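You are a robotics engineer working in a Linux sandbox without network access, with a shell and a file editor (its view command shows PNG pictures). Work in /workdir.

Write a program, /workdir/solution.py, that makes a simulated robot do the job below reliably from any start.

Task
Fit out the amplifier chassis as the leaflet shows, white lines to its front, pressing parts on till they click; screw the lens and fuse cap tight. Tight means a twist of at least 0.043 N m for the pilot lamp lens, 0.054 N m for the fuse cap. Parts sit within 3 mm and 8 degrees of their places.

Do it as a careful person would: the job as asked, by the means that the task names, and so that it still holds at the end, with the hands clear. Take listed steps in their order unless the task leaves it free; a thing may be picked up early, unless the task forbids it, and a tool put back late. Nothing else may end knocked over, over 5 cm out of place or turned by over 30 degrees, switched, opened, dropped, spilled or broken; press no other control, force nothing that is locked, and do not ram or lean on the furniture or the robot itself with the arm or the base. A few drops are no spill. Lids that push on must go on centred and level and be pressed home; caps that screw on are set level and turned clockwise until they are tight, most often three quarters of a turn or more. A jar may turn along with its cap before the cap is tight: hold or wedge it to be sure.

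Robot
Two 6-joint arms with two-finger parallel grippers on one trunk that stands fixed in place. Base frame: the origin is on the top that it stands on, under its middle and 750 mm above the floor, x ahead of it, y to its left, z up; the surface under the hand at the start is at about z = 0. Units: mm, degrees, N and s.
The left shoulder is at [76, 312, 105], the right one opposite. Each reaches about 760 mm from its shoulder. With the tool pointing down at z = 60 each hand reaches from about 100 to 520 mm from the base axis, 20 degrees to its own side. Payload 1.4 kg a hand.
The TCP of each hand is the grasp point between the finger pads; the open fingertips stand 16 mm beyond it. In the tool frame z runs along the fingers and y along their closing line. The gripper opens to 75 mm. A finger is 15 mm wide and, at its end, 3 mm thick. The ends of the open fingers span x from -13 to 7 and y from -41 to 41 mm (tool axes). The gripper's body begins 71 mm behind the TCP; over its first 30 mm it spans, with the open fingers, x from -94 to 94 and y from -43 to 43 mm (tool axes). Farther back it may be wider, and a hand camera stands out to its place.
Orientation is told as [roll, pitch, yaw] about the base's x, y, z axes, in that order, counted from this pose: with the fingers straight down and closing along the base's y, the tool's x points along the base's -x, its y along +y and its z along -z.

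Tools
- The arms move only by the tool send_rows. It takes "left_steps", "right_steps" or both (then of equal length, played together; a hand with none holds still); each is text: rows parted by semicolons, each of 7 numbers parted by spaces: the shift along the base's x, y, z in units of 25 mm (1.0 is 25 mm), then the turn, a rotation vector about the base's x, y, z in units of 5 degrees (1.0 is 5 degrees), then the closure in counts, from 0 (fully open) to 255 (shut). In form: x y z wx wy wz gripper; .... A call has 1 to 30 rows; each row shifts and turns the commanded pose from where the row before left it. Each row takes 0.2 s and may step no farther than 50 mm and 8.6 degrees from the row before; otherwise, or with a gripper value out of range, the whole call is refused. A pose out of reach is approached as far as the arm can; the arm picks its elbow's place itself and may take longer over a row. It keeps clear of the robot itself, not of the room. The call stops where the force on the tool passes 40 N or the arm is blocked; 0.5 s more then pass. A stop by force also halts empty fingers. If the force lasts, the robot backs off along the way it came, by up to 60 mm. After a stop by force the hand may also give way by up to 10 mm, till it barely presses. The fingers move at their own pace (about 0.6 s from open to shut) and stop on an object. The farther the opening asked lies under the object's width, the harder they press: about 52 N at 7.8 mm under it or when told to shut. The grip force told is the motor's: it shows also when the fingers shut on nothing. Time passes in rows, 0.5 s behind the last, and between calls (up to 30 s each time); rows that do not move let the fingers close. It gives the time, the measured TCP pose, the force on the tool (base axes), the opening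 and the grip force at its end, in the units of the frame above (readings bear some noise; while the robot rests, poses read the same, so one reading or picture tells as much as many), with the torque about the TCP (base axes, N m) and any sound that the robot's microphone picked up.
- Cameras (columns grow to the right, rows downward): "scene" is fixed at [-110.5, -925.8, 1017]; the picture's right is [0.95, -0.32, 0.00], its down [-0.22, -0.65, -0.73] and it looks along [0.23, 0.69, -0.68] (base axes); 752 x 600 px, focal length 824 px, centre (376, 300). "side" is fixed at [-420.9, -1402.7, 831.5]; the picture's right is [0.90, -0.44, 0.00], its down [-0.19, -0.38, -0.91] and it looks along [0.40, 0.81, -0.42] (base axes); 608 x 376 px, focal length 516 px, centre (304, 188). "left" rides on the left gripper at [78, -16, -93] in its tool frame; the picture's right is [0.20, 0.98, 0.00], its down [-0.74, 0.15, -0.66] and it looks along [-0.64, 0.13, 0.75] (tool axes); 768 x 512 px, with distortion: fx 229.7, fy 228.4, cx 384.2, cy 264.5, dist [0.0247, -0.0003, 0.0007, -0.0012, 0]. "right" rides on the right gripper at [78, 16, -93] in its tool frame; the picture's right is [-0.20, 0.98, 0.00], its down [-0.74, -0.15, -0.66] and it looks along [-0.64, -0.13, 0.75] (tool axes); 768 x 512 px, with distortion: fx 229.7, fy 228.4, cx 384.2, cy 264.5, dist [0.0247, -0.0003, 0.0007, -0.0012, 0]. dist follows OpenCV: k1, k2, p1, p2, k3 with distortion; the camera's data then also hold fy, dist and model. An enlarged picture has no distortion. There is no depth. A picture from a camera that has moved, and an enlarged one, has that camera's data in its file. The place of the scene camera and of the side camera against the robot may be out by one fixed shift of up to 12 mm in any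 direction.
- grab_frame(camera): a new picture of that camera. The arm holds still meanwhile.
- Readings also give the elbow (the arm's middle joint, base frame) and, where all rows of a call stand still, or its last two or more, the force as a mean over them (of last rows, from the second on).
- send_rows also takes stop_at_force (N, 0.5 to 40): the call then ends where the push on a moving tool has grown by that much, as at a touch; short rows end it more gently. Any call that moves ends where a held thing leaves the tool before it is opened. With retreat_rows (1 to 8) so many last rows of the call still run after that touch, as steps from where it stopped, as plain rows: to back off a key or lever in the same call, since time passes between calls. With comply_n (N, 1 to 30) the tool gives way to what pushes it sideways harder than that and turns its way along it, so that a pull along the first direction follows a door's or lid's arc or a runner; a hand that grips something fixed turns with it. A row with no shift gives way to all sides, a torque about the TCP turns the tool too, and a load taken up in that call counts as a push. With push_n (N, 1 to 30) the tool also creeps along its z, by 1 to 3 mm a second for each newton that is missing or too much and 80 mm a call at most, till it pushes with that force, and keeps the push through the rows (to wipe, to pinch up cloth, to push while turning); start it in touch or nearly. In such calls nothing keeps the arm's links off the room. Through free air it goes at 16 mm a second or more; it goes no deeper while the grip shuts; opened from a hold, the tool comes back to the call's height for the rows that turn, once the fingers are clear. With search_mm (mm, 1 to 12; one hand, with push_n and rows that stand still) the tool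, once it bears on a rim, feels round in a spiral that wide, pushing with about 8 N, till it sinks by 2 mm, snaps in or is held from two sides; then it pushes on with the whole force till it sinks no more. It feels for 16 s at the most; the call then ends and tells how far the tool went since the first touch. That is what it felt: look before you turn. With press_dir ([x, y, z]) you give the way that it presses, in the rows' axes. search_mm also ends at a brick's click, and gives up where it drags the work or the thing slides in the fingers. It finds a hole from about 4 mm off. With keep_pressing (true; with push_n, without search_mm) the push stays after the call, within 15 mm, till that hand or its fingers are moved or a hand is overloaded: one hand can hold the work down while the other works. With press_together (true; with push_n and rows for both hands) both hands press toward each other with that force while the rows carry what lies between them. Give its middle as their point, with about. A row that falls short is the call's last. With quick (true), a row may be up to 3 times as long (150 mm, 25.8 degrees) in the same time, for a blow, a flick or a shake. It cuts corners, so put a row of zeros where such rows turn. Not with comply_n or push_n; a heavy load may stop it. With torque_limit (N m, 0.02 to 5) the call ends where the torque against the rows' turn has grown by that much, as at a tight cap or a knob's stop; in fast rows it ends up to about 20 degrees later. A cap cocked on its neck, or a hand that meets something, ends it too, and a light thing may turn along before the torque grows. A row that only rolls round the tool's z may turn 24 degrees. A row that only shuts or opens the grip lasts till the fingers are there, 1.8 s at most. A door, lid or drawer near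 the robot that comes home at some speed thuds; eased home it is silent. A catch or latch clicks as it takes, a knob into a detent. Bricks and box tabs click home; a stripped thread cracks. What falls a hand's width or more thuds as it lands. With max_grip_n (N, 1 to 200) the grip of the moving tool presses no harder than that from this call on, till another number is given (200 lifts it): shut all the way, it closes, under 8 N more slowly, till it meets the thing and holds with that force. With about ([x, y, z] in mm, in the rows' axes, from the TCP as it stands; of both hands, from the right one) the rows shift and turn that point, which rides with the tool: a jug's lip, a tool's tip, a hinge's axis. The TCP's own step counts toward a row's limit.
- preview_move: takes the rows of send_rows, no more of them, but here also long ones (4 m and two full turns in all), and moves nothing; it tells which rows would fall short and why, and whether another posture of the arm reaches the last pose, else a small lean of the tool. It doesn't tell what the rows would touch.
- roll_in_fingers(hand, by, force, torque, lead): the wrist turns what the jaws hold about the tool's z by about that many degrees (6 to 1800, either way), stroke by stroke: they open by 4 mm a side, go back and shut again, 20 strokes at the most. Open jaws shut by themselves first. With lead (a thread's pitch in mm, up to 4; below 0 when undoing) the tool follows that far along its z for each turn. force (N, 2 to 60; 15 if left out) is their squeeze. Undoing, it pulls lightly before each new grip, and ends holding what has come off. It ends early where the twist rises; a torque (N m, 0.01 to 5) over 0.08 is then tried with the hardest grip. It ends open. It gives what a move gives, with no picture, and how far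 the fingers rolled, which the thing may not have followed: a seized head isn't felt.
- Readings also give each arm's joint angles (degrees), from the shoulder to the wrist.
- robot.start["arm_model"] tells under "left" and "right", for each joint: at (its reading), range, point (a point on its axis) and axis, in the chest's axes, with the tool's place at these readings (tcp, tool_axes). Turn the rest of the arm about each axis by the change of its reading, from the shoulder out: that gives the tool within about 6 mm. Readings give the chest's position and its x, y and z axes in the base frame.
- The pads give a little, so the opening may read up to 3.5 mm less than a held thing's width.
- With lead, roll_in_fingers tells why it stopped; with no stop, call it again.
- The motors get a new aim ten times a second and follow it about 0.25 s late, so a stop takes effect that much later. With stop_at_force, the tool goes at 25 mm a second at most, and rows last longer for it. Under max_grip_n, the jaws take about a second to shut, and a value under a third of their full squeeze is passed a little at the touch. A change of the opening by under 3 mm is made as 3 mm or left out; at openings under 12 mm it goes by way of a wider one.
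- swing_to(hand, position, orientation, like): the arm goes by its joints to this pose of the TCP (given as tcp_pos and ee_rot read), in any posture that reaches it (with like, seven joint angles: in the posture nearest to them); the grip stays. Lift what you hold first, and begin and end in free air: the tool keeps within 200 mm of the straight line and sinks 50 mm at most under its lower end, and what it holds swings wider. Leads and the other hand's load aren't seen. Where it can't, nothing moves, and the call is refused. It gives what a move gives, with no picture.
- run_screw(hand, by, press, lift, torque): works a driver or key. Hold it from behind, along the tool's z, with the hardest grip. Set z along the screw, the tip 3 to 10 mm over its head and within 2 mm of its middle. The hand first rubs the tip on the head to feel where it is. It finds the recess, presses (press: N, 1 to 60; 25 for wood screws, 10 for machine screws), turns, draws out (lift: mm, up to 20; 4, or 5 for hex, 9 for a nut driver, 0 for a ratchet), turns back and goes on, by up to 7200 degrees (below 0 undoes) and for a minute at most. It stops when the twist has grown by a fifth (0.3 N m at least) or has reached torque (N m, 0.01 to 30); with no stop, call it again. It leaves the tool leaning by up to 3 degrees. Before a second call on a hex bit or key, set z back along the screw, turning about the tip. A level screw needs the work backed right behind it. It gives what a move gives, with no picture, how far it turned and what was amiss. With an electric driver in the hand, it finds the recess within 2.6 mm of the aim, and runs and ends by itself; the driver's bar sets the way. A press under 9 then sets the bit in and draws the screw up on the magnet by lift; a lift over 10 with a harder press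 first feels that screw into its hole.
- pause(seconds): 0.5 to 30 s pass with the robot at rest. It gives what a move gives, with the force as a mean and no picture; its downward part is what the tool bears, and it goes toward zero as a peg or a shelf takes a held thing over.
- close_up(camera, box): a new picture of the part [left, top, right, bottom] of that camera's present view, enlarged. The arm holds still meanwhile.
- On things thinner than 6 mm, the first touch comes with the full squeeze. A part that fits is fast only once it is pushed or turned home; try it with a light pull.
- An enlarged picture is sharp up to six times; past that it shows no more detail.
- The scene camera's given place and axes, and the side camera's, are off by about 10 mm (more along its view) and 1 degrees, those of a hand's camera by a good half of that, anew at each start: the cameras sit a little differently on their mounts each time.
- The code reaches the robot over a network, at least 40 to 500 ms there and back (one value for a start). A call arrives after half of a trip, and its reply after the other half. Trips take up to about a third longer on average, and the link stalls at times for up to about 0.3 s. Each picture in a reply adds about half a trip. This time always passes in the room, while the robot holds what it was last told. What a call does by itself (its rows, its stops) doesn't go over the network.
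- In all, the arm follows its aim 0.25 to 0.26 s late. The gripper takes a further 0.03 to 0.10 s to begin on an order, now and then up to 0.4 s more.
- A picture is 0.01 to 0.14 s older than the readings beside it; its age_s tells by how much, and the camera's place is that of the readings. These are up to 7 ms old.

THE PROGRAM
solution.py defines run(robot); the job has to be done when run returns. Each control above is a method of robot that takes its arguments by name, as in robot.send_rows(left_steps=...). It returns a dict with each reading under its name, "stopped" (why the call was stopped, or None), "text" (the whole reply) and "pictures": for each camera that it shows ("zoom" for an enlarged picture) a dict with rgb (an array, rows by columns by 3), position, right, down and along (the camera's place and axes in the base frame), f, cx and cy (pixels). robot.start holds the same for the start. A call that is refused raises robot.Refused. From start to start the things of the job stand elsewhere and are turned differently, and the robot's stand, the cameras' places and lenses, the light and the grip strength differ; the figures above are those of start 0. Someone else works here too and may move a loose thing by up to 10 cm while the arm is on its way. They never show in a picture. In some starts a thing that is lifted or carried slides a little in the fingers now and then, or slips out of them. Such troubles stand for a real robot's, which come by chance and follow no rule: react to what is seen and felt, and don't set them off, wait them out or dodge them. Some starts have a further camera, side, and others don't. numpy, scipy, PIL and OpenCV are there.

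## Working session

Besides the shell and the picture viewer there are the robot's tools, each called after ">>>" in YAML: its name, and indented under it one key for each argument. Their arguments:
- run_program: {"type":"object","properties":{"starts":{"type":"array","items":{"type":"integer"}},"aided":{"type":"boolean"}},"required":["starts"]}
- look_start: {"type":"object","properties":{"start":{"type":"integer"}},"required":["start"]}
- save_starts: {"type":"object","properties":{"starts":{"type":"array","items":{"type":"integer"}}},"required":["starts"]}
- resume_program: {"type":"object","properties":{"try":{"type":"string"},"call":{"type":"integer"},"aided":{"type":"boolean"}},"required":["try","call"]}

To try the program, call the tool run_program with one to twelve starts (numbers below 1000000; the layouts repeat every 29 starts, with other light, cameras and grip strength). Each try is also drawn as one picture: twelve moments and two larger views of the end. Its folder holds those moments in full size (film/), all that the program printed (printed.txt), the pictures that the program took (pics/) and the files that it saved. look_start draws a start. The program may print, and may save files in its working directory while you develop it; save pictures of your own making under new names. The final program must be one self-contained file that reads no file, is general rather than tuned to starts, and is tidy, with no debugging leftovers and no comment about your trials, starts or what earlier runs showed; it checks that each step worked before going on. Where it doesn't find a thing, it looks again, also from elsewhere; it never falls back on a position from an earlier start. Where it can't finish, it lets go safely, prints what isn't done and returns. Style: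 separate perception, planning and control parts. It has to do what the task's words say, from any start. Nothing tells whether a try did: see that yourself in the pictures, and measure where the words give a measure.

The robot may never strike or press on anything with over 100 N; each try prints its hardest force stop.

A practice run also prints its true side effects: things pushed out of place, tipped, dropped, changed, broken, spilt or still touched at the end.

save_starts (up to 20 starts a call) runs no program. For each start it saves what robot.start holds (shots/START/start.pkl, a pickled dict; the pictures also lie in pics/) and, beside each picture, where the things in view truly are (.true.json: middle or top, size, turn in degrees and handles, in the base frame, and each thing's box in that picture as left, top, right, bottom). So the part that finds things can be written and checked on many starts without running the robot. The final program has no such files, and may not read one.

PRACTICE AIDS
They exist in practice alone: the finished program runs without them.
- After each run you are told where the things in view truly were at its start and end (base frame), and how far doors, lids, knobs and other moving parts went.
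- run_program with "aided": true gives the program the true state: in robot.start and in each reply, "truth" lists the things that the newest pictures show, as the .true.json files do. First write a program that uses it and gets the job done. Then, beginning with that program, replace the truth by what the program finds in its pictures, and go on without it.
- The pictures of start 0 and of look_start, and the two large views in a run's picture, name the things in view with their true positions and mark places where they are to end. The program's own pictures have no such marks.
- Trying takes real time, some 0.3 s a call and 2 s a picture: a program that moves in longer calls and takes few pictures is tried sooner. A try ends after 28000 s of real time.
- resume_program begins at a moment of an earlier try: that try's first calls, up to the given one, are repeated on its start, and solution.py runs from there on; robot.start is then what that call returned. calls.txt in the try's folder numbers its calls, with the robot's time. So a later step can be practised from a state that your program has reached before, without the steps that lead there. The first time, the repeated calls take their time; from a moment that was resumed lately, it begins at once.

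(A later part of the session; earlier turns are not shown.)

```bash
cd /workdir; ls; wc -l src/*.py; cat b.sh; mkdir -p bak/src_8 && cp src/*.py bak/src_8/
```

```text
b.sh
bak
dev
exp
l.sh
pics
runs
shots
solution.py
src
start0
v
   210 src/a1_geometry.py
   153 src/a2_bench.py
   139 src/a3_parts.py
    72 src/b_view.py
   387 src/c_register.py
   201 src/d_scan.py
   275 src/e_find.py
   188 src/f_paths.py
   325 src/g_moves.py
   216 src/h_arm.py
   215 src/i_cell.py
   394 src/j_job.py
  2775 total
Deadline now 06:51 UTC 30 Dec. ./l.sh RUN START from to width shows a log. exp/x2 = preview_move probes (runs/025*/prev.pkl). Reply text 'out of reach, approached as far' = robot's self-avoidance
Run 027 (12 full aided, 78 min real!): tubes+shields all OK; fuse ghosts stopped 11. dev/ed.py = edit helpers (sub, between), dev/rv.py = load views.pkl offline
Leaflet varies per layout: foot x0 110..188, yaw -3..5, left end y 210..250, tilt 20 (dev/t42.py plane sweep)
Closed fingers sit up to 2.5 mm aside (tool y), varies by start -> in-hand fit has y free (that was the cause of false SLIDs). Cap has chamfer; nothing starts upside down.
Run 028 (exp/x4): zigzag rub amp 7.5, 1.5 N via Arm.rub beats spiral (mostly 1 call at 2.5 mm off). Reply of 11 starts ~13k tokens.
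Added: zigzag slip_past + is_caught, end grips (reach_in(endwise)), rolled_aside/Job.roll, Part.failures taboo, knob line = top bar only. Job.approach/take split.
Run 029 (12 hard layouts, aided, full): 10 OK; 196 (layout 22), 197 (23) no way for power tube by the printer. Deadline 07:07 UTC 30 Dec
#!/bin/sh
# ./b.sh NAME: src + logging harness + exp/NAME.py ; ./b.sh alone: the deliverable
if [ -z "$1" ]; then cat src/*.py > solution.py; else cat src/*.py exp/h.py exp/$1.py > solution.py; fi; python -c "import ast;ast.parse(open('solution.py').read())"
```

```bash
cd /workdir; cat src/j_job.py
```

```text
# ======================================================================================
# Control: taking, putting down and fitting the parts
# ======================================================================================

HOVER = 7.0
TIGHT = 0.1  # N m; well over what the lens and the cap need
SCREW_GRIP, END_GRIP, FULL_GRIP = {LENS: 18, CAP: 32}, 20, 200  # N
# How a part is rubbed over a rim, try after try: the strokes' heading, half their length, half their spread, the force.
RUBS = ((0, 7.5, 2.8, 1.5), (90, 7.5, 3.6, 1.5), (45, 9, 4.2, 0.7), (135, 9, 4.2, 2.5), (0, 9, 5.5, 1.0))


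def zigzag(angle, stroke, spread):
    return [stroke * (abs((i + 2) % 8 - 4) / 2 - 1) * level(angle) + spread * (i / 13 - 1) * level(angle + 90) for i in range(27)]


class Job:
    def __init__(self, robot):
        self.cell, self.seats = Cell(robot), seats_in_order()
        self.whim, self.stumped, self.random = 0.0, 0, np.random.default_rng(0)

    # -- choosing

    def planner(self, part, seat, spare=12.0):
        cell = self.cell
        rooms = {arm: Room(cell.things(arm, part) + cell.other(arm).solids(cell.other(arm).rest_posture)) for arm in cell.arms}
        return Planner(rooms, cell.ground, part, seat, self.whim, self.random, spare)

    def loose(self, kind):
        return [part for part in self.cell.parts if part.kind is kind and not part.fitted]

    def choose(self, seat):
        """The next move toward filling a seat."""
        if not self.loose(seat.kind) and not self.cell.search(seat.kind, self.cell.last_seen[seat.kind], leans=LEANS):
            raise GiveUp(f"no {seat.kind.name} is to be seen")
        def planners(spare=12.0):
            return [self.planner(part, seat, spare) for part in self.loose(seat.kind)]

        def reaching(spare):
            return [planner.reach_in(endwise) for endwise in (False, True) for planner in planners(spare)]

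        move = (next_move(planners()) or next_move(planners(), [Planner.rolled_aside]) or next_move(reaching(12.0))
                or next_move(reaching(7.0)))
        if move is None:
            self.stumped += 1
            for part in self.loose(seat.kind):
                self.cell.look_round_for(part)
            raise (Setback if self.stumped < 4 else GiveUp)(f"no way is found to take a {seat.kind.name}")
        return move

    def allows(self, move, tool):
        """Whether the hand that makes a move can be at a pose."""
        arm, cell = move.arm, self.cell
        hand = Clearance(arm.model, Room(cell.things(arm, move.part)), move.opening)
        return arm.kinematics.margin(arm.model.joints(tool)) > 2.5 and hand.of_hand(tool) > -1.5

    # -- taking

    def grip(self, move, harder=1.0):
        arm, kind = move.arm, move.part.kind
        endwise = move.gap == kind.length
        arm.grip(move.part, harder * (END_GRIP if endwise else SCREW_GRIP.get(kind, FULL_GRIP)))
        if not (0.85 if endwise else 0.55) * move.gap < arm.gap < max(move.gap, 2 * kind.radius) + 3:
            arm.release(move.opening)
            raise Setback(f"the fingers did not close on the {kind.name}")

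    def approach(self, move):
        """Brings the hand before the part and has a close look; gives the tool's pose on the part,
        or None if the move has to be planned anew."""
        arm, part, cell = move.arm, move.part, self.cell
        back = pose(p=-way_back(part.kind, move.grip) * EZ)
        before = Part(part.kind, part.T)
        cell.rest(cell.other(arm))
        cell.travel(arm, arm.posture(part.T @ move.grip @ back), move.opening)
        if not cell.look_again(arm, part):
            cell.look_round_for(part)
            return None
        if move.seated and part.kind.line and not part.line_seen:
            part.line_hidden = not cell.look_for_line(arm, part)
            return None
        tool = shifted(turned(before.T, rotvec(align(before.axis, part.axis)), before.middle), part.middle - before.middle) @ move.grip
        if (norm(part.middle - before.middle) > 8 or angle_between(part.axis, before.axis) > 12
                or not self.allows(move, tool) or not self.allows(move, move.tool_at_end(inv(tool) @ part.T))):
            return None
        arm.aim = arm.read
        arm.glide(tool @ back)
        return tool

    def roll(self, move, tool):
        """Rolls a lying part under the fingertips."""
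        arm, part = move.arm, move.part
        part.rolls += 1
        arm.close_in(shifted(tool, 3 * EZ))
        start = shifted(tool, -4.5 * EZ)
        arm.glide(start, start, start, shifted(start, move.stroke), shifted(start, move.stroke), stride=2.0)
        arm.glide(shifted(tool, move.stroke + 10 * EZ), stride=2.0)
        part.T = move.place
        if not self.cell.look_again(arm, part):
            self.cell.look_round_for(part)

    def take(self, move, tool):
        """Grips and lifts the part."""
        arm, part = move.arm, move.part
        try:
            if not arm.close_in(tool):
                raise Setback(f"the fingers met something on their way to the {part.kind.name}")
            self.grip(move)
        except Setback:
            part.failures.append((arm.name, tool))
            raise
        part.line_seen, part.line_hidden = part.line_seen and part.tilt < 30, False
        part.history.append(part.T)
        arm.glide(*way_out(self.cell.clearance(arm), arm.tool, part), stride=6.0)

    # -- putting down

    def bring(self, move, height):
        """Carries the part to this height over its place and looks at it; gives the tool's pose for the place."""
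        arm = move.arm
        self.cell.travel(arm, arm.posture(shifted(move.tool_at_end(arm.held), height * EZ)))
        self.cell.look_in_hand(arm)
        tool = move.tool_at_end(arm.held)
        if not self.allows(move, tool):
            raise Setback(f"the {move.part.kind.name} has slid in the fingers")
        arm.aim = arm.read
        return tool

    def let_go(self, move, gently=False):
        arm = move.arm
        back = way_back(move.part.kind, inv(arm.held))
        arm.release(move.opening, gently)
        away = arm.aimed @ pose(p=-back * EZ)
        if arm.reaches(away):
            arm.glide(away)
        else:
            self.cell.get_clear(arm)

    def touch_down(self, arm, tool, deepest):
        """Aims at a pose and then ever deeper till the held part bears on something, and leaves it resting there."""
        arm.glide(tool, stride=4.0)
        for depth in range(4, deepest + 1, 4):
            before = arm.tool[2, 3]
            arm.glide(shifted(tool, -depth * EZ), stride=4.0)
            if arm.tool[2, 3] > before - 2:
                break
        arm.glide(shifted(tool, (arm.tool[2, 3] - tool[2, 3] - 0.3) * EZ))

    def park(self, move):
        self.touch_down(move.arm, self.bring(move, 14.0), 20)
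        self.let_go(move, gently=True)

    def put_down(self, arm, seat):
        """Puts a held part down wherever its present hold allows."""
        self.cell.get_clear(arm)
        self.cell.look_in_hand(arm)
        planner = self.planner(arm.part, seat).take_only_by([(arm, inv(arm.held), 0.0)])
        move = next_move([planner], (Planner.upright, Planner.laid_down))
        if move is None:
            raise Setback(f"no place is found for the {arm.part.kind.name}")
        self.park(move)

    # -- fitting

    def is_caught(self, arm, tool_at):
        """Whether something round the held part keeps it from going to and fro."""
        middle, way, ends = tool_at(arm.part.T[2, 3] + 1.2), level(heading(arm.tool[:3, 0])), []
        for side in (7, -7):
            arm.glide(shifted(middle, side * way), stride=5.0)
            ends.append(arm.part.T[:3, 3] @ way)
        arm.glide(middle, shifted(middle, -5 * EZ), stride=5.0)
        return ends[0] - ends[1] < 6.5

    def slip_past(self, arm, tool_at, seat, rim, wary):
        """Lowers the held part onto a rim and rubs it to and fro there till it sinks; gives whether it has.

        If wary, its height alone is not trusted to tell that it has sunk at once."""
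        part = arm.part
        arm.glide(tool_at(rim - 7), stride=3.5)
        touch, facing = part.T[2, 3], heading(arm.tool[:3, 0])
        sunk = (touch < rim - 4.8 and not wary) or (touch < rim - 1.8 and self.is_caught(arm, tool_at))
        for angle, stroke, spread, force in RUBS:
            if not sunk:
                arm.rub([shifted(tool_at(touch), shift) for shift in zigzag(facing + angle, stroke, spread) + [0 * EX]], force)
                sunk = part.T[2, 3] < touch - 2.7
        return (sunk or self.is_caught(arm, tool_at)) and norm((part.T[:3, 3] - seat.place)[:2]) < part.kind.radius + 2

    def press_home(self, arm, tool_at, seat):
        """Presses ever harder till the part clicks; gives whether it has."""
        for force in (12, 20, 28, 35, 41, 47):
            if arm.clicked or not arm.press(arm.posture(tool_at(arm.part.T[2, 3])), force):
                break
        arm.glide(tool_at(max(arm.part.T[2, 3], seat.home)))
        return arm.clicked

    def sweep(self, move, tool, seat):
        """How far the open hand can turn about a seat's axis from a pose, backward and forward."""
        arm = move.arm
        hand = Clearance(arm.model, Room(self.cell.things(arm, move.part)), move.opening - 4)

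        def free(angle):
            T = turned(tool, angle * EZ, seat.place)
            return arm.kinematics.margin(arm.model.joints(T)) > 5 and hand.of_hand(T) > min(hand.of_hand(tool) - 0.5, 2.0)

        first, last = (next((angle for angle in range(0, 240 * way, 4 * way) if not free(angle + 4 * way)), 240 * way) for way in (1, -1))
        if first - last < 36:
            raise Setback(f"there is no room to turn the {move.part.kind.name}")
        return first, last

    def screw(self, move, tool_at, seat):
        """Turns the part clockwise, stroke by stroke, till it is tight; gives whether it is."""
        arm, part = move.arm, move.part
        start = arm.part.T[2, 3]
        first, last = self.sweep(move, tool_at(seat.home + 1), seat)
        angle, done = 0.0, 0.0

        def height(done):
            return max(start - seat.lead * done / 360, seat.home)

        def at(angle, done, over=0.0):
            return turned(tool_at(height(done) + over), angle * EZ, seat.place)

        while done < 2400:
            stops = 0
            while angle > last + 8 and stops < 2:
                push = -4.0 if done < 300 else -2.0
                stopped = arm.twist([at(a, done + angle - a, push) for a in np.arange(angle - 6, last - 1, -6)], TIGHT)
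                turn = (angle - heading((arm.tool @ inv(tool_at(0)))[:3, 0]) + 30) % 360 - 30
                angle, done = angle - turn, done + turn
                if not stopped:
                    break
                stops = stops + 1 if turn < 20 else 1
            arm.glide(at(angle, done))
            if stops == 2:
                return done > 300
            arm.release(move.opening - 4)
            arm.glide(*[at(a, done, 3.0) for a in np.linspace(angle, first, math.ceil((first - angle) / 8.2) + 1)], at(first, done))
            arm.settle(at(first, done), 1.0, 2)
            part.T, angle = seat.pose(height(done)), first
            self.grip(move, 1 if done < 1400 else 1.5)
        return False

    def lower(self, arm, tool_at, seat):
        self.touch_down(arm, tool_at(seat.home), 4)
        return arm.part.T[2, 3] < seat.home + 4

    def make_fast(self, move, tool_at, seat):
        if seat.lead:
            return self.screw(move, tool_at, seat)
        return (self.press_home if seat.pressed else self.lower)(move.arm, tool_at, seat)

    def is_stuck(self, arm, tool_at):
        """Pulls lightly at the held part; gives whether it stays where it is."""
        height = arm.part.T[2, 3]
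        arm.glide(tool_at(height + 8), stride=3.0)
        if arm.part.T[2, 3] > height + 3:
            return False
        arm.glide(tool_at(height))
        return True

    def grip_anew(self, move, tool_at):
        """Lets a part that is wedged on its seat right itself, and grips it again."""
        arm, part = move.arm, move.part
        arm.release(arm.gap + 6)
        arm.settle(tool_at(part.T[2, 3]))
        self.grip(move)

    def fit(self, move, seat):
        """Brings the held part to its seat and makes it fast there."""
        arm, part = move.arm, move.part
        if seat.lead:
            back = self.sweep(move, move.tool_at_end(arm.held), seat)[0]
            move.place = turned(move.place, (back - 4) * EZ, seat.place)
        for wary in (seat.lead > 0, True):
            tool = self.bring(move, seat.clear + HOVER - seat.home)
            if part.kind.line and not part.line_seen:
                raise Setback(f"the {part.kind.name}'s white line is not to be seen")

            def tool_at(height):
                return shifted(tool, (height - seat.home) * EZ)

            arm.glide(tool_at(seat.clear + 3))
            arm.settle(tool_at(seat.clear + 3))
            arm.clicked = False
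            fast = all(self.slip_past(arm, tool_at, seat, rim, wary) for rim in seat.rims) and self.make_fast(move, tool_at, seat)
            if not fast and self.is_stuck(arm, tool_at):
                self.grip_anew(move, tool_at)
                fast = self.make_fast(move, tool_at, seat) or (part.T[2, 3] < seat.home + 2.5 and self.is_stuck(arm, tool_at))
            if fast:
                self.let_go(move)
                part.T, part.fitted = pose(rot(EZ * heading(part.T[:3, 0])), seat.pose(seat.home)[:3, 3]), True
                return self.check(arm, part)
            self.draw_off(arm, tool_at, seat)
        part.line_seen = False
        raise Setback(f"the {part.kind.name} does not go onto the {seat.name}")

    def draw_off(self, arm, tool_at, seat):
        """Lifts the held part off a seat that it has not gone home on."""
        for pull in (0, 12, 24):
            arm.glide(tool_at(seat.clear + HOVER + pull), stride=4.0)
            if arm.part.T[2, 3] > seat.clear - 2:
                return
        arm.glide(tool_at(arm.part.T[2, 3]))
        arm.release(arm.gap + 12)
        raise GiveUp(f"the {seat.kind.name} is stuck on the {seat.name}, but not home")

    def check(self, arm, part):
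        """Sees that a part has stayed on its seat; it counts as loose again if it is found elsewhere."""
        cell = self.cell
        if find_in_place(part, [cell.look_at(arm, part)]):
            return
        for lean in LEANS[1:]:
            if cell.aim(arm, part.middle, 190, lean) and find_in_place(part, [cell.look_at(arm, part)]):
                return
        known = list(cell.parts)
        cell.look_round_for(part)
        if not any(other.kind is part.kind and norm(other.middle - part.middle) > 12 for other in cell.parts if other not in known):
            cell.parts = known

    # -- the whole job

    def recover(self, seat):
        """Gets both hands empty and into free air after a setback."""
        for arm in self.cell.arms:
            part = arm.part
            if part and arm.gap < 0.5 * arm.held_gap:
                arm.part = None
                self.cell.look_round_for(part)
            elif part:
                self.put_down(arm, seat)
            else:
                self.cell.get_clear(arm)

    def fill(self, seat):
        self.whim, self.stumped, troubled = 0.0, 0, False
        for _ in range(24):
            try:
                if troubled:
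                    self.recover(seat)
                troubled = False
                move = self.choose(seat)
                tool = self.approach(move)
                if tool is None:
                    self.whim += 0.2
                elif move.stroke is not None:
                    self.roll(move, tool)
                else:
                    self.take(move, tool)
                    self.fit(move, seat) if move.seated else self.park(move)
                if move.part.fitted and move.part in self.cell.parts:
                    return
            except Setback as setback:
                print(f"{seat.kind.name}: {setback}")
                self.whim, troubled = self.whim + 0.7, True
        raise GiveUp(f"the {seat.kind.name} could not be fitted")

    def run(self):
        self.cell.unfold()
        for arm in self.cell.arms:
            self.cell.survey(arm)
        for arm in self.cell.arms:
            self.cell.complete_survey(arm)
        while self.seats:
            self.fill(self.seats[0])
            self.seats.pop(0)

    def drop_off(self, arm):
        """Lowers the held part straight down onto whatever is there, and lets go."""
        self.touch_down(arm, arm.tool, 200)
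        arm.release(arm.gap + 12)
        arm.glide(shifted(arm.aimed, 30 * EZ))

    def finish(self):
        """Lets go safely of what is still held, and takes the hands away."""
        for arm in self.cell.arms:
            steps = [lambda: arm.part and self.put_down(arm, self.seats[0]), lambda: arm.part and self.drop_off(arm),
                     lambda: self.cell.rest(arm)]
            for step in steps:
                try:
                    step()
                except Setback as setback:
                    print(f"While clearing away: {setback}.")


def run(robot):
    cv2.setNumThreads(1)
    job = Job(robot)
    try:
        job.run()
    except (Setback, GiveUp) as reason:
        print(f"Stopped: {reason}.")
    finally:
        job.finish()
    print("Not done: " + "; ".join(f"{seat.kind.name} on the {seat.name}" for seat in job.seats) if job.seats else "All parts are fitted.")
```

```bash
cd /workdir; cat src/g_moves.py
```

```text
# ======================================================================================
# Planning: the next move for a part. It goes to its seat if one hold suits both ends. Else it
# is stood upright where a hand can take it from above, or first laid down where that can be done.
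# All costs are in the same units, of which one more move costs MOVE.
# ======================================================================================

MOVE = 12.0
ROLL = 9.0  # how far a part may roll when it is laid down
SPINS = np.arange(0, 360, 15)
TURNS = np.array([pose(rot(EZ * angle)) for angle in SPINS])
SUMS = (np.arange(len(SPINS))[:, None] + np.arange(len(SPINS))) % len(SPINS)


def grips_at(spin, lean, height, deep, aside):
    """Poses of the tool in a part's frame: it leans from the part's axis, and the axis at this
    height passes so deep beyond the TCP and so far aside from it."""
    grips = np.tile(np.eye(4), (len(spin), 1, 1))
    grips[:, :3, :3] = Rotation.from_euler("ZY", np.column_stack([spin, lean]), degrees=True).as_matrix() @ TOOL_DOWN
    grips[:, :3, 3] = np.outer(height, EZ) + np.einsum("nij,nj->ni", grips[:, :3, :3], np.column_stack([1 + 0 * deep, aside, -deep]))
    return grips


def end_grips_at(spin, lean, height, deep, aside):
    """Like grips_at, but the fingers close along the axis, one way round or the other by the sign of lean."""
    grips = np.tile(np.eye(4), (len(spin), 1, 1))
    grips[:, :3, :3] = Rotation.from_euler("ZX", np.column_stack([spin, np.where(lean > 0, 90, -90)]), degrees=True).as_matrix()
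    grips[:, :3, 3] = np.outer(height, EZ) + np.einsum("nij,nj->ni", grips[:, :3, :3], np.column_stack([1 + aside, 0 * deep, -deep]))
    return grips


class Holds:
    """Ways to hold a kind of part, short of a turn round its axis.

    For each: the tool's pose in the part's frame, how far it leans from the axis, the gap, the width
    that the fingers have to pass, and a cost, which is infinite if the pads would not bear."""

    def __init__(self, kind, grips):
        heights = np.arange(0.25, kind.length, 0.5)
        x, _, z = np.einsum("nji,nhj->inh", grips[:, :3, :3], np.outer(heights, EZ) - grips[:, None, :3, 3])
        radii, nearby = (kind.girth(heights) * ((z < 16 + spare) & (x < 7 + spare) & (x > finger_edge(z) - spare)) for spare in (0, 2.5))
        touched = (radii > radii.max(1, keepdims=True) - 0.5) & (radii > 0)
        count = np.maximum(touched.sum(1), 1)
        deep = np.where(touched, z, 16).min(1)
        endwise = np.abs(grips[:, 2, 1]) > 0.7
        self.grips, self.gaps = grips, np.where(endwise, kind.length, 2 * radii.max(1))
        self.widths = np.where(endwise, kind.length, 2 * kind.radius)
        self.leans = np.round(np.degrees(np.arccos(np.clip(-grips[:, 2, 2], -1, 1))))
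        self.costs = 60 / np.minimum(count, 50) + 5 * (self.gaps < 1.4 * kind.radius) + 4 * (2 * nearby.max(1) > self.gaps + 1)
        self.costs += (self.leans > 30) * (np.abs(touched @ heights / count - kind.length / 2) / 25 + 0.15 * np.maximum(deep - 6, 0))
        self.costs[(count < 8) | (z.min(1) < -48) | (deep > 13.2) | (np.where(touched, z, -99).max(1) < 4)] = np.inf
        self.costs[endwise] = 20 / np.maximum(np.min([7 - x, x - finger_edge(z), 16 - z], 0)[endwise, 0], 0.1)


@functools.lru_cache(maxsize=None)
def usual_grips(kind):
    rows = []
    for lean in [0] + [sign * lean for lean in (12, 25, 40, 50, 57, 66, 78, 90, 105, 120, 135) for sign in (1, -1)]:
        step = 7.0 if kind.length > 35 else 3.0 if abs(lean) > 30 else 1.5
        rows += [(0, lean, height, deep, 0) for height in np.arange(kind.length - 2, 2, -step) for deep in (11, 6.5)[:1 + (abs(lean) > 30)]]
    grips = grips_at(*np.array(rows).T)
    return grips[np.isfinite(Holds(kind, grips).costs)]


def way_back(kind, grip):
    """How far the tool has to draw back from a grip for its fingertips to be well off the part."""
    if angle_between(grip[:3, 2], -EZ) > 30:
        return 38.0
    return kind.length - grip[2, 3] + 16 + 8


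class Move:
    """An arm takes a part with the tool at grip, in the part's frame, and brings it to the pose place.

    With a stroke, the closed fingertips only roll the part, by going this far over it."""

    def __init__(self, cost, arm=None, part=None, grip=None, gap=0.0, opening=0.0, place=None, stroke=None):
        self.cost, self.arm, self.part, self.grip, self.stroke = cost, arm, part, grip, stroke
        self.gap, self.opening, self.place, self.seated = gap, opening, place, False

    def tool_at_end(self, held):
        """The tool's pose that brings the part to its place, if the part has the pose held in the tool frame."""
        R = self.place[:3, :3]
        if not (self.seated and self.part.kind.line):
            comes = (self.place @ self.grip @ held)[:3, :3]
            R = align(comes[:, 2], R[:, 2]) @ comes
        return pose(R, self.place[:3, 3]) @ inv(held)


def cheapest(moves):
    return min(moves, key=lambda move: move.cost, default=Move(np.inf))


class Planner:
    """Plans for one part and its seat. rooms holds what each arm has to keep clear of.

    whim spreads the costs at random, so that a move that has failed need not be chosen again."""

    def __init__(self, rooms, ground, part, seat, whim, random, spare=12.0):
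        self.rooms, self.ground, self.part, self.seat, self.kind = rooms, ground, part, seat, part.kind
        self.spare, self.whim, self.random = spare, whim, random
        self.holds, self.takes = Holds(part.kind, usual_grips(part.kind)), {}
        straight = np.flatnonzero(self.holds.leans <= (0 if seat.lead else 12 if seat.pressed else 25 if part.tilt < 30 else 66))
        self.fits = {arm: self._fits(arm, straight) for arm in rooms}
        self.least_fit = min(fit.min(initial=3 * MOVE) for _, fit in self.fits.values())

    def room_for_hand(self, arm, tools, width):
        """For poses of the open hand: how far the joints keep from their limits, and the hand from the room."""
        margin = arm.kinematics.margin(arm.model.rough_joints(tools))
        groups = hand_groups(round(width + self.spare * (width > 0)), round(width - 1), arm.kinematics.sign_of_side)
        clear = np.full(margin.shape, -99.0)
        clear[margin > 0] = self.rooms[arm].least_distance(tools[margin > 0], groups, 6.0)
        return margin, clear

    def _strain(self, arm, tools, width, among):
        """The cost of having the open hand at each of these poses; infinite where it cannot be."""
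        tools, strain = tools[among], np.full(among.shape, np.inf)
        margin, clear = self.room_for_hand(arm, tools, width)
        stretch = np.maximum(np.linalg.norm(tools[:, :2, 3] - arm.foot[:2], axis=1) - 380, 0)
        ease = 0.25 * np.maximum(13 - margin, 0) + (stretch / 60) ** 2 + np.arccos(np.clip(-tools[:, 2, 2], -1, 1))
        strain[among] = np.where((margin > 5) & (clear > 0.7), 3 / (np.abs(clear) + 0.7) - 0.45, np.inf) + ease
        return strain

    def _table(self, arm, T, chosen, rise=25.0):
        """The costs of the chosen holds (rows) at each turn (columns) on the part at a pose.

        The hand also has to rise from there and to draw back along its fingers."""
        tools, width = T @ TURNS @ self.holds.grips[chosen, None], self.holds.widths[chosen].max(initial=0)
        back, raised = tools.copy(), tools.copy()
        back[..., 3] -= tools[..., 2] * np.array([way_back(self.kind, grip) for grip in self.holds.grips[chosen]])[:, None, None]
        raised[..., 2, 3] += rise
        margin = np.minimum(*[arm.kinematics.margin(arm.model.rough_joints(poses)) for poses in (back, raised)])
        table = self._strain(arm, tools, width, margin > 4) + 0.2 * np.maximum(9 - margin, 0)
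        return table + 0.3 * self._strain(arm, back, width, np.isfinite(table)) + self.whim * self.random.random(table.shape)

    def _fits(self, arm, chosen):
        """The holds with which an arm can seat the part, and their costs."""
        seat = self.seat
        table = self._table(arm, seat.pose(seat.home), chosen, seat.clear + 7 - seat.home)
        table += (self.holds.costs + self.holds.leans / 8)[chosen, None]
        if seat.lead:
            beside = [[np.roll(np.isfinite(table), way * step, 1) for step in range(1, 17)] for way in (1, -1)]
            sweep = 15 * np.cumprod(beside, 1).sum((0, 1))
            table += np.where(sweep < 60, np.inf, 1200 / np.maximum(sweep, 1) - 5)
        elif self.kind.pins[0] and self.kind.line:
            table += 1.5 * (np.abs(wrap(SPINS - 180)) > 50)
        best = np.argsort(table.min(1))[:10]
        best = best[np.isfinite(table[best].min(1))]
        return chosen[best], table[best]

    def _misgivings(self, arm, tools):
        """The cost of poses that are like those in which an arm has failed to get the part."""
        costs = np.zeros(tools.shape[:-2])
        for T in [T for name, T in self.part.failures if name == arm.name]:
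            apart = np.linalg.norm(tools[..., :3, 3] - T[:3, 3], axis=-1) / 30
            turned_away = np.linalg.norm(tools[..., :3, :3] - T[:3, :3], axis=(-2, -1))
            costs += 5 * np.exp(-apart ** 2 - turned_away ** 2)
        return costs

    def _takes(self, arm):
        """The costs of all holds on the part where it is."""
        if arm not in self.takes:
            table = self._table(arm, self.part.T, np.arange(len(self.holds.costs))) + self.holds.costs[:, None]
            self.takes[arm] = table + self._misgivings(arm, self.part.T @ TURNS @ self.holds.grips[:, None])
        return self.takes[arm]

    def take_only_by(self, offers):
        """Lets the part be taken by these (arm, grip, cost) alone."""
        first = len(self.holds.grips)
        self.holds = Holds(self.kind, np.array([*self.holds.grips] + [grip for _, grip, _ in offers]))
        self.takes = {arm: np.full((len(self.holds.grips), len(SPINS)), np.inf) for arm in self.rooms}
        for row, (arm, _, cost) in enumerate(offers, first):
            self.takes[arm][row, 0] = cost
        return self

    def reach_in(self, endwise):
        """For a part that none of the usual holds can get at: seeks the clearest grips between and beside them,
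        or those from end to end."""
        length = self.kind.length
        grips_for, width, heights = (end_grips_at, length, [length / 2] * 2) if endwise else (grips_at, 2 * self.kind.radius, (2, length - 2))
        low, high = vec(-180, -135, heights[0], 8, -4), vec(180, 135, heights[1], 13, 4)
        offers = []
        for arm in self.rooms if width + self.spare <= OPEN else ():
            guesses = self.random.uniform(low, high, (1500 if endwise else 12000, 5))
            for step in range(7):
                grips = grips_for(*guesses.T)
                tools = self.part.T @ grips
                margin, clear = self.room_for_hand(arm, tools, width)
                back = np.minimum(*self.room_for_hand(arm, tools @ pose(p=-30 * EZ), width)) if step else margin
                costs = -3 * np.minimum(np.minimum(clear, margin - 6), back - 3) + self._misgivings(arm, tools)
                costs += Holds(self.kind, grips).costs if step else 0
                best = np.argsort(costs)[:40 if step else 150]
                found = [(arm, grips[i], costs[i] + 18) for i in best[:6] if clear[i] > -0.5 and min(margin[i], back[i]) > 0]
                spread = self.random.normal(size=(500, 5)) * (8, 8, 4, 1.5, 1.5) * 0.7 ** step
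                guesses = np.concatenate([guesses[best], np.clip(guesses[self.random.choice(best, 500)] + spread, low, high)])
            offers += found
        return self.take_only_by(offers)

    def _move(self, arm, chosen, table, T, future):
        """The best move to the pose T, or to a turn of it, with the future costs of each turn."""
        if not len(chosen):
            return Move(np.inf)
        total = self._takes(arm)[chosen, :, None] + table[:, SUMS] + future
        row, spin, turn = np.unravel_index(total.argmin(), total.shape)
        hold = chosen[row]
        return Move(total.min(), arm, self.part, TURNS[spin] @ self.holds.grips[hold], self.holds.gaps[hold],
                    self.holds.widths[hold] + self.spare, T @ TURNS[turn])

    def _best_takes(self, arm, count):
        """The cheapest holds on the part where it is, of as many different leans as may be."""
        costs, leans = self._takes(arm).min(1), self.holds.leans
        rank = costs + 0.5 * np.sum((leans == leans[:, None]) & (costs < costs[:, None]), 1)
        best = np.argsort(rank)[:count]
        return best[np.isfinite(costs[best])]

    def to_seat(self):
        if self.part.line_hidden:
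            return Move(np.inf)
        turns = np.where(SPINS == 0, 0.0, np.inf if self.kind.line else 0.0)
        move = cheapest(self._move(arm, *self.fits[arm], self.seat.pose(self.seat.home), turns) for arm in self.rooms)
        move.seated = True
        return move

    def _onward(self, spot):
        """For the part upright at a spot, at each turn: the cost of getting it to its seat from there."""
        costs = np.full(len(SPINS), self.least_fit + 2 * MOVE + norm(spot - self.seat.place) / 25)
        for arm, (chosen, fit) in self.fits.items():
            if len(chosen):
                table = self._table(arm, pose(p=spot), chosen)
                costs = np.minimum(costs, (fit[:, :, None] + table[:, SUMS]).min((0, 1)))
        if not self.kind.line:
            return np.full(len(SPINS), MOVE + costs.min())
        return MOVE + ndimage.gaussian_filter1d(costs, 1 if self.part.line_seen else 2.5, mode="wrap")

    def _spots(self, arm, size, count, along=0 * EX):
        """Free, flat places of this radius in an arm's reach, drawn out both ways along a vector.

        The best come first, each with a cost."""
        spots = np.stack(np.meshgrid(np.arange(-170, 131, 15.0), np.arange(-500, 521, 15.0), [0.0]), -1).reshape(-1, 3)
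        spots[:, 2] = self.ground.under(spots)
        ends = [0 * along, along, -along] if along.any() else [along]
        around = self.ground.under(spots[:, None] + np.array([end + (size + 4) * level(a) for end in ends for a in range(0, 360, 30)]))
        spots = spots[np.all(around == spots[:, 2:], 1) & np.isin(spots[:, 2], (0, MAT_TOP, CHASSIS_TOP))]
        out = np.linalg.norm(spots - arm.foot, axis=1)
        spots = spots[(out > 150) & (out < 480)]
        room = self.rooms[arm]
        beside = np.array([s.T[2, 3] + s.half[2] for s in room.solids]) > spots[:, 2:] + 1
        free = np.min([np.where(beside, room.distances(spots + end + 12 * EZ), np.inf).min(1) for end in ends], 0) - size
        costs = 0.05 * np.maximum(35 - free, 0) + 1.2 * (spots[:, 2] == 0) + 4 * (spots[:, 2] == CHASSIS_TOP)
        costs += np.linalg.norm(spots - self.part.middle, axis=1) / 250 + np.linalg.norm(spots - self.seat.place, axis=1) / 400
        picked = []
        for i in np.argsort(costs)[free[np.argsort(costs)] > 9]:
            if len(picked) < count and all(norm(spots[i] - spot) > 40 for spot, _ in picked):
                picked.append((spots[i], costs[i]))
        return picked

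    def upright(self):
        best = Move(np.inf)
        for arm in self.rooms:
            chosen = self._best_takes(arm, 28)
            least = self._takes(arm).min() + MOVE + self.least_fit
            for spot, cost in self._spots(arm, self.kind.radius, 50) if len(chosen) else []:
                if np.isfinite(best.cost) and cost + least > best.cost - 0.8:
                    break
                table = self._table(arm, pose(p=spot), chosen)
                if np.isfinite(table).any():
                    best = cheapest([best, self._move(arm, chosen, table, pose(p=spot), self._onward(spot) + cost)])
        return best

    def _raisings(self, arm):
        """The holds with which an arm can best stand the part up, and the costs of that."""
        holds = self.holds
        leaning = np.flatnonzero((holds.leans >= 50) & (holds.leans <= 57))
        leaning = leaning[np.argsort(holds.costs[leaning])][:24]
        costs = [self._table(arm, pose(p=spot), leaning).min(1) + cost for spot, cost in self._spots(arm, self.kind.radius, 20)]
        costs = np.min(costs, 0, initial=2 * MOVE) + holds.costs[leaning]
        best = np.argsort(costs)[:8]
        return leaning[best], costs[best]

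    def laid_down(self):
        """The best move that leaves the part lying in a new way, so that an arm can stand it up even if it rolls."""
        kind, best = self.kind, Move(np.inf)
        raisings = {arm: self._raisings(arm) for arm in self.rooms}
        for arm, angle in itertools.product(self.rooms, range(0, 360, 30)):
            chosen, along = self._best_takes(arm, 12), level(angle) * (kind.length - kind.radius) / 2
            for spot, cost in self._spots(arm, kind.radius + ROLL / 2, 12, along) if len(chosen) else []:
                T = placed(kind, spot + kind.radius * EZ, along, EZ).T
                if any(pose_gap(T, was)[0] < 30 and angle_between(along, was[:3, 2]) < 25 for was in self.part.history + [self.part.T]):
                    continue
                move = self._move(arm, chosen, self._table(arm, T, chosen), T, 2.5 * MOVE + cost)
                if move.cost < best.cost - 2:
                    rolled = [shifted(T, aside * level(angle + 90)) for aside in (-ROLL, ROLL)]
                    move.cost += min([2 * MOVE] + [max((self._table(raiser, at, holds).min(1) + costs).min() for at in rolled)
                                                   for raiser, (holds, costs) in raisings.items()])
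                    best = cheapest([best, move])
        return best

    def rolled_aside(self):
        """The best stroke that rolls a lying part away from what it lies against."""
        part, best, height = self.part, Move(np.inf), 0.55 * self.kind.length
        radius, line = float(self.kind.girth(height)), np.linspace(part.at(5), part.at(self.kind.length - 5), 7)
        tips = np.array([(x, y, 16.0) for x in (-8, 7) for y in (-3, 3)]) @ LOOKING_TURNS.transpose(0, 2, 1)
        bearing = tips[..., 2:] < tips[..., 2:].min(1, keepdims=True) + 0.5
        tools = np.array([pose(R, part.at(height) + radius * EZ - tip) for R, tip in zip(LOOKING_TURNS, (tips * bearing).sum(1) / bearing.sum(1))])
        for (arm, room), way in itertools.product(self.rooms.items(), (1, -1)) if part.tilt > 70 and part.rolls < 4 else ():
            push = way * unit(cross(EZ, part.axis))
            beside = np.array([s.T[2, 3] + s.half[2] for s in room.solids]) > part.middle[2] - radius / 2
            before, after = (room.distances(line + far * push)[:, beside].min() for far in (0, radius))
            stroke = push * (1.2 * radius + 12)
            costs = self._misgivings(arm, tools) + self.whim * self.random.random(len(tools)) + before - after
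            for step in (0 * EZ, stroke, 38 * EZ) if after > before + 3 else ():
                costs += self._strain(arm, pose(p=step) @ tools, 0, np.isfinite(costs))
            if after > before + 3 and costs.min() < best.cost:
                best = Move(costs.min(), arm, part, inv(part.T) @ tools[costs.argmin()], place=shifted(part.T, stroke / 2), stroke=stroke)
        return best


def next_move(planners, steps=(Planner.to_seat, Planner.upright, Planner.laid_down)):
    """The best move of the first sort that any of these planners finds."""
    for step in steps:
        move = cheapest(step(planner) for planner in planners)
        if np.isfinite(move.cost):
            return move
    return None
```

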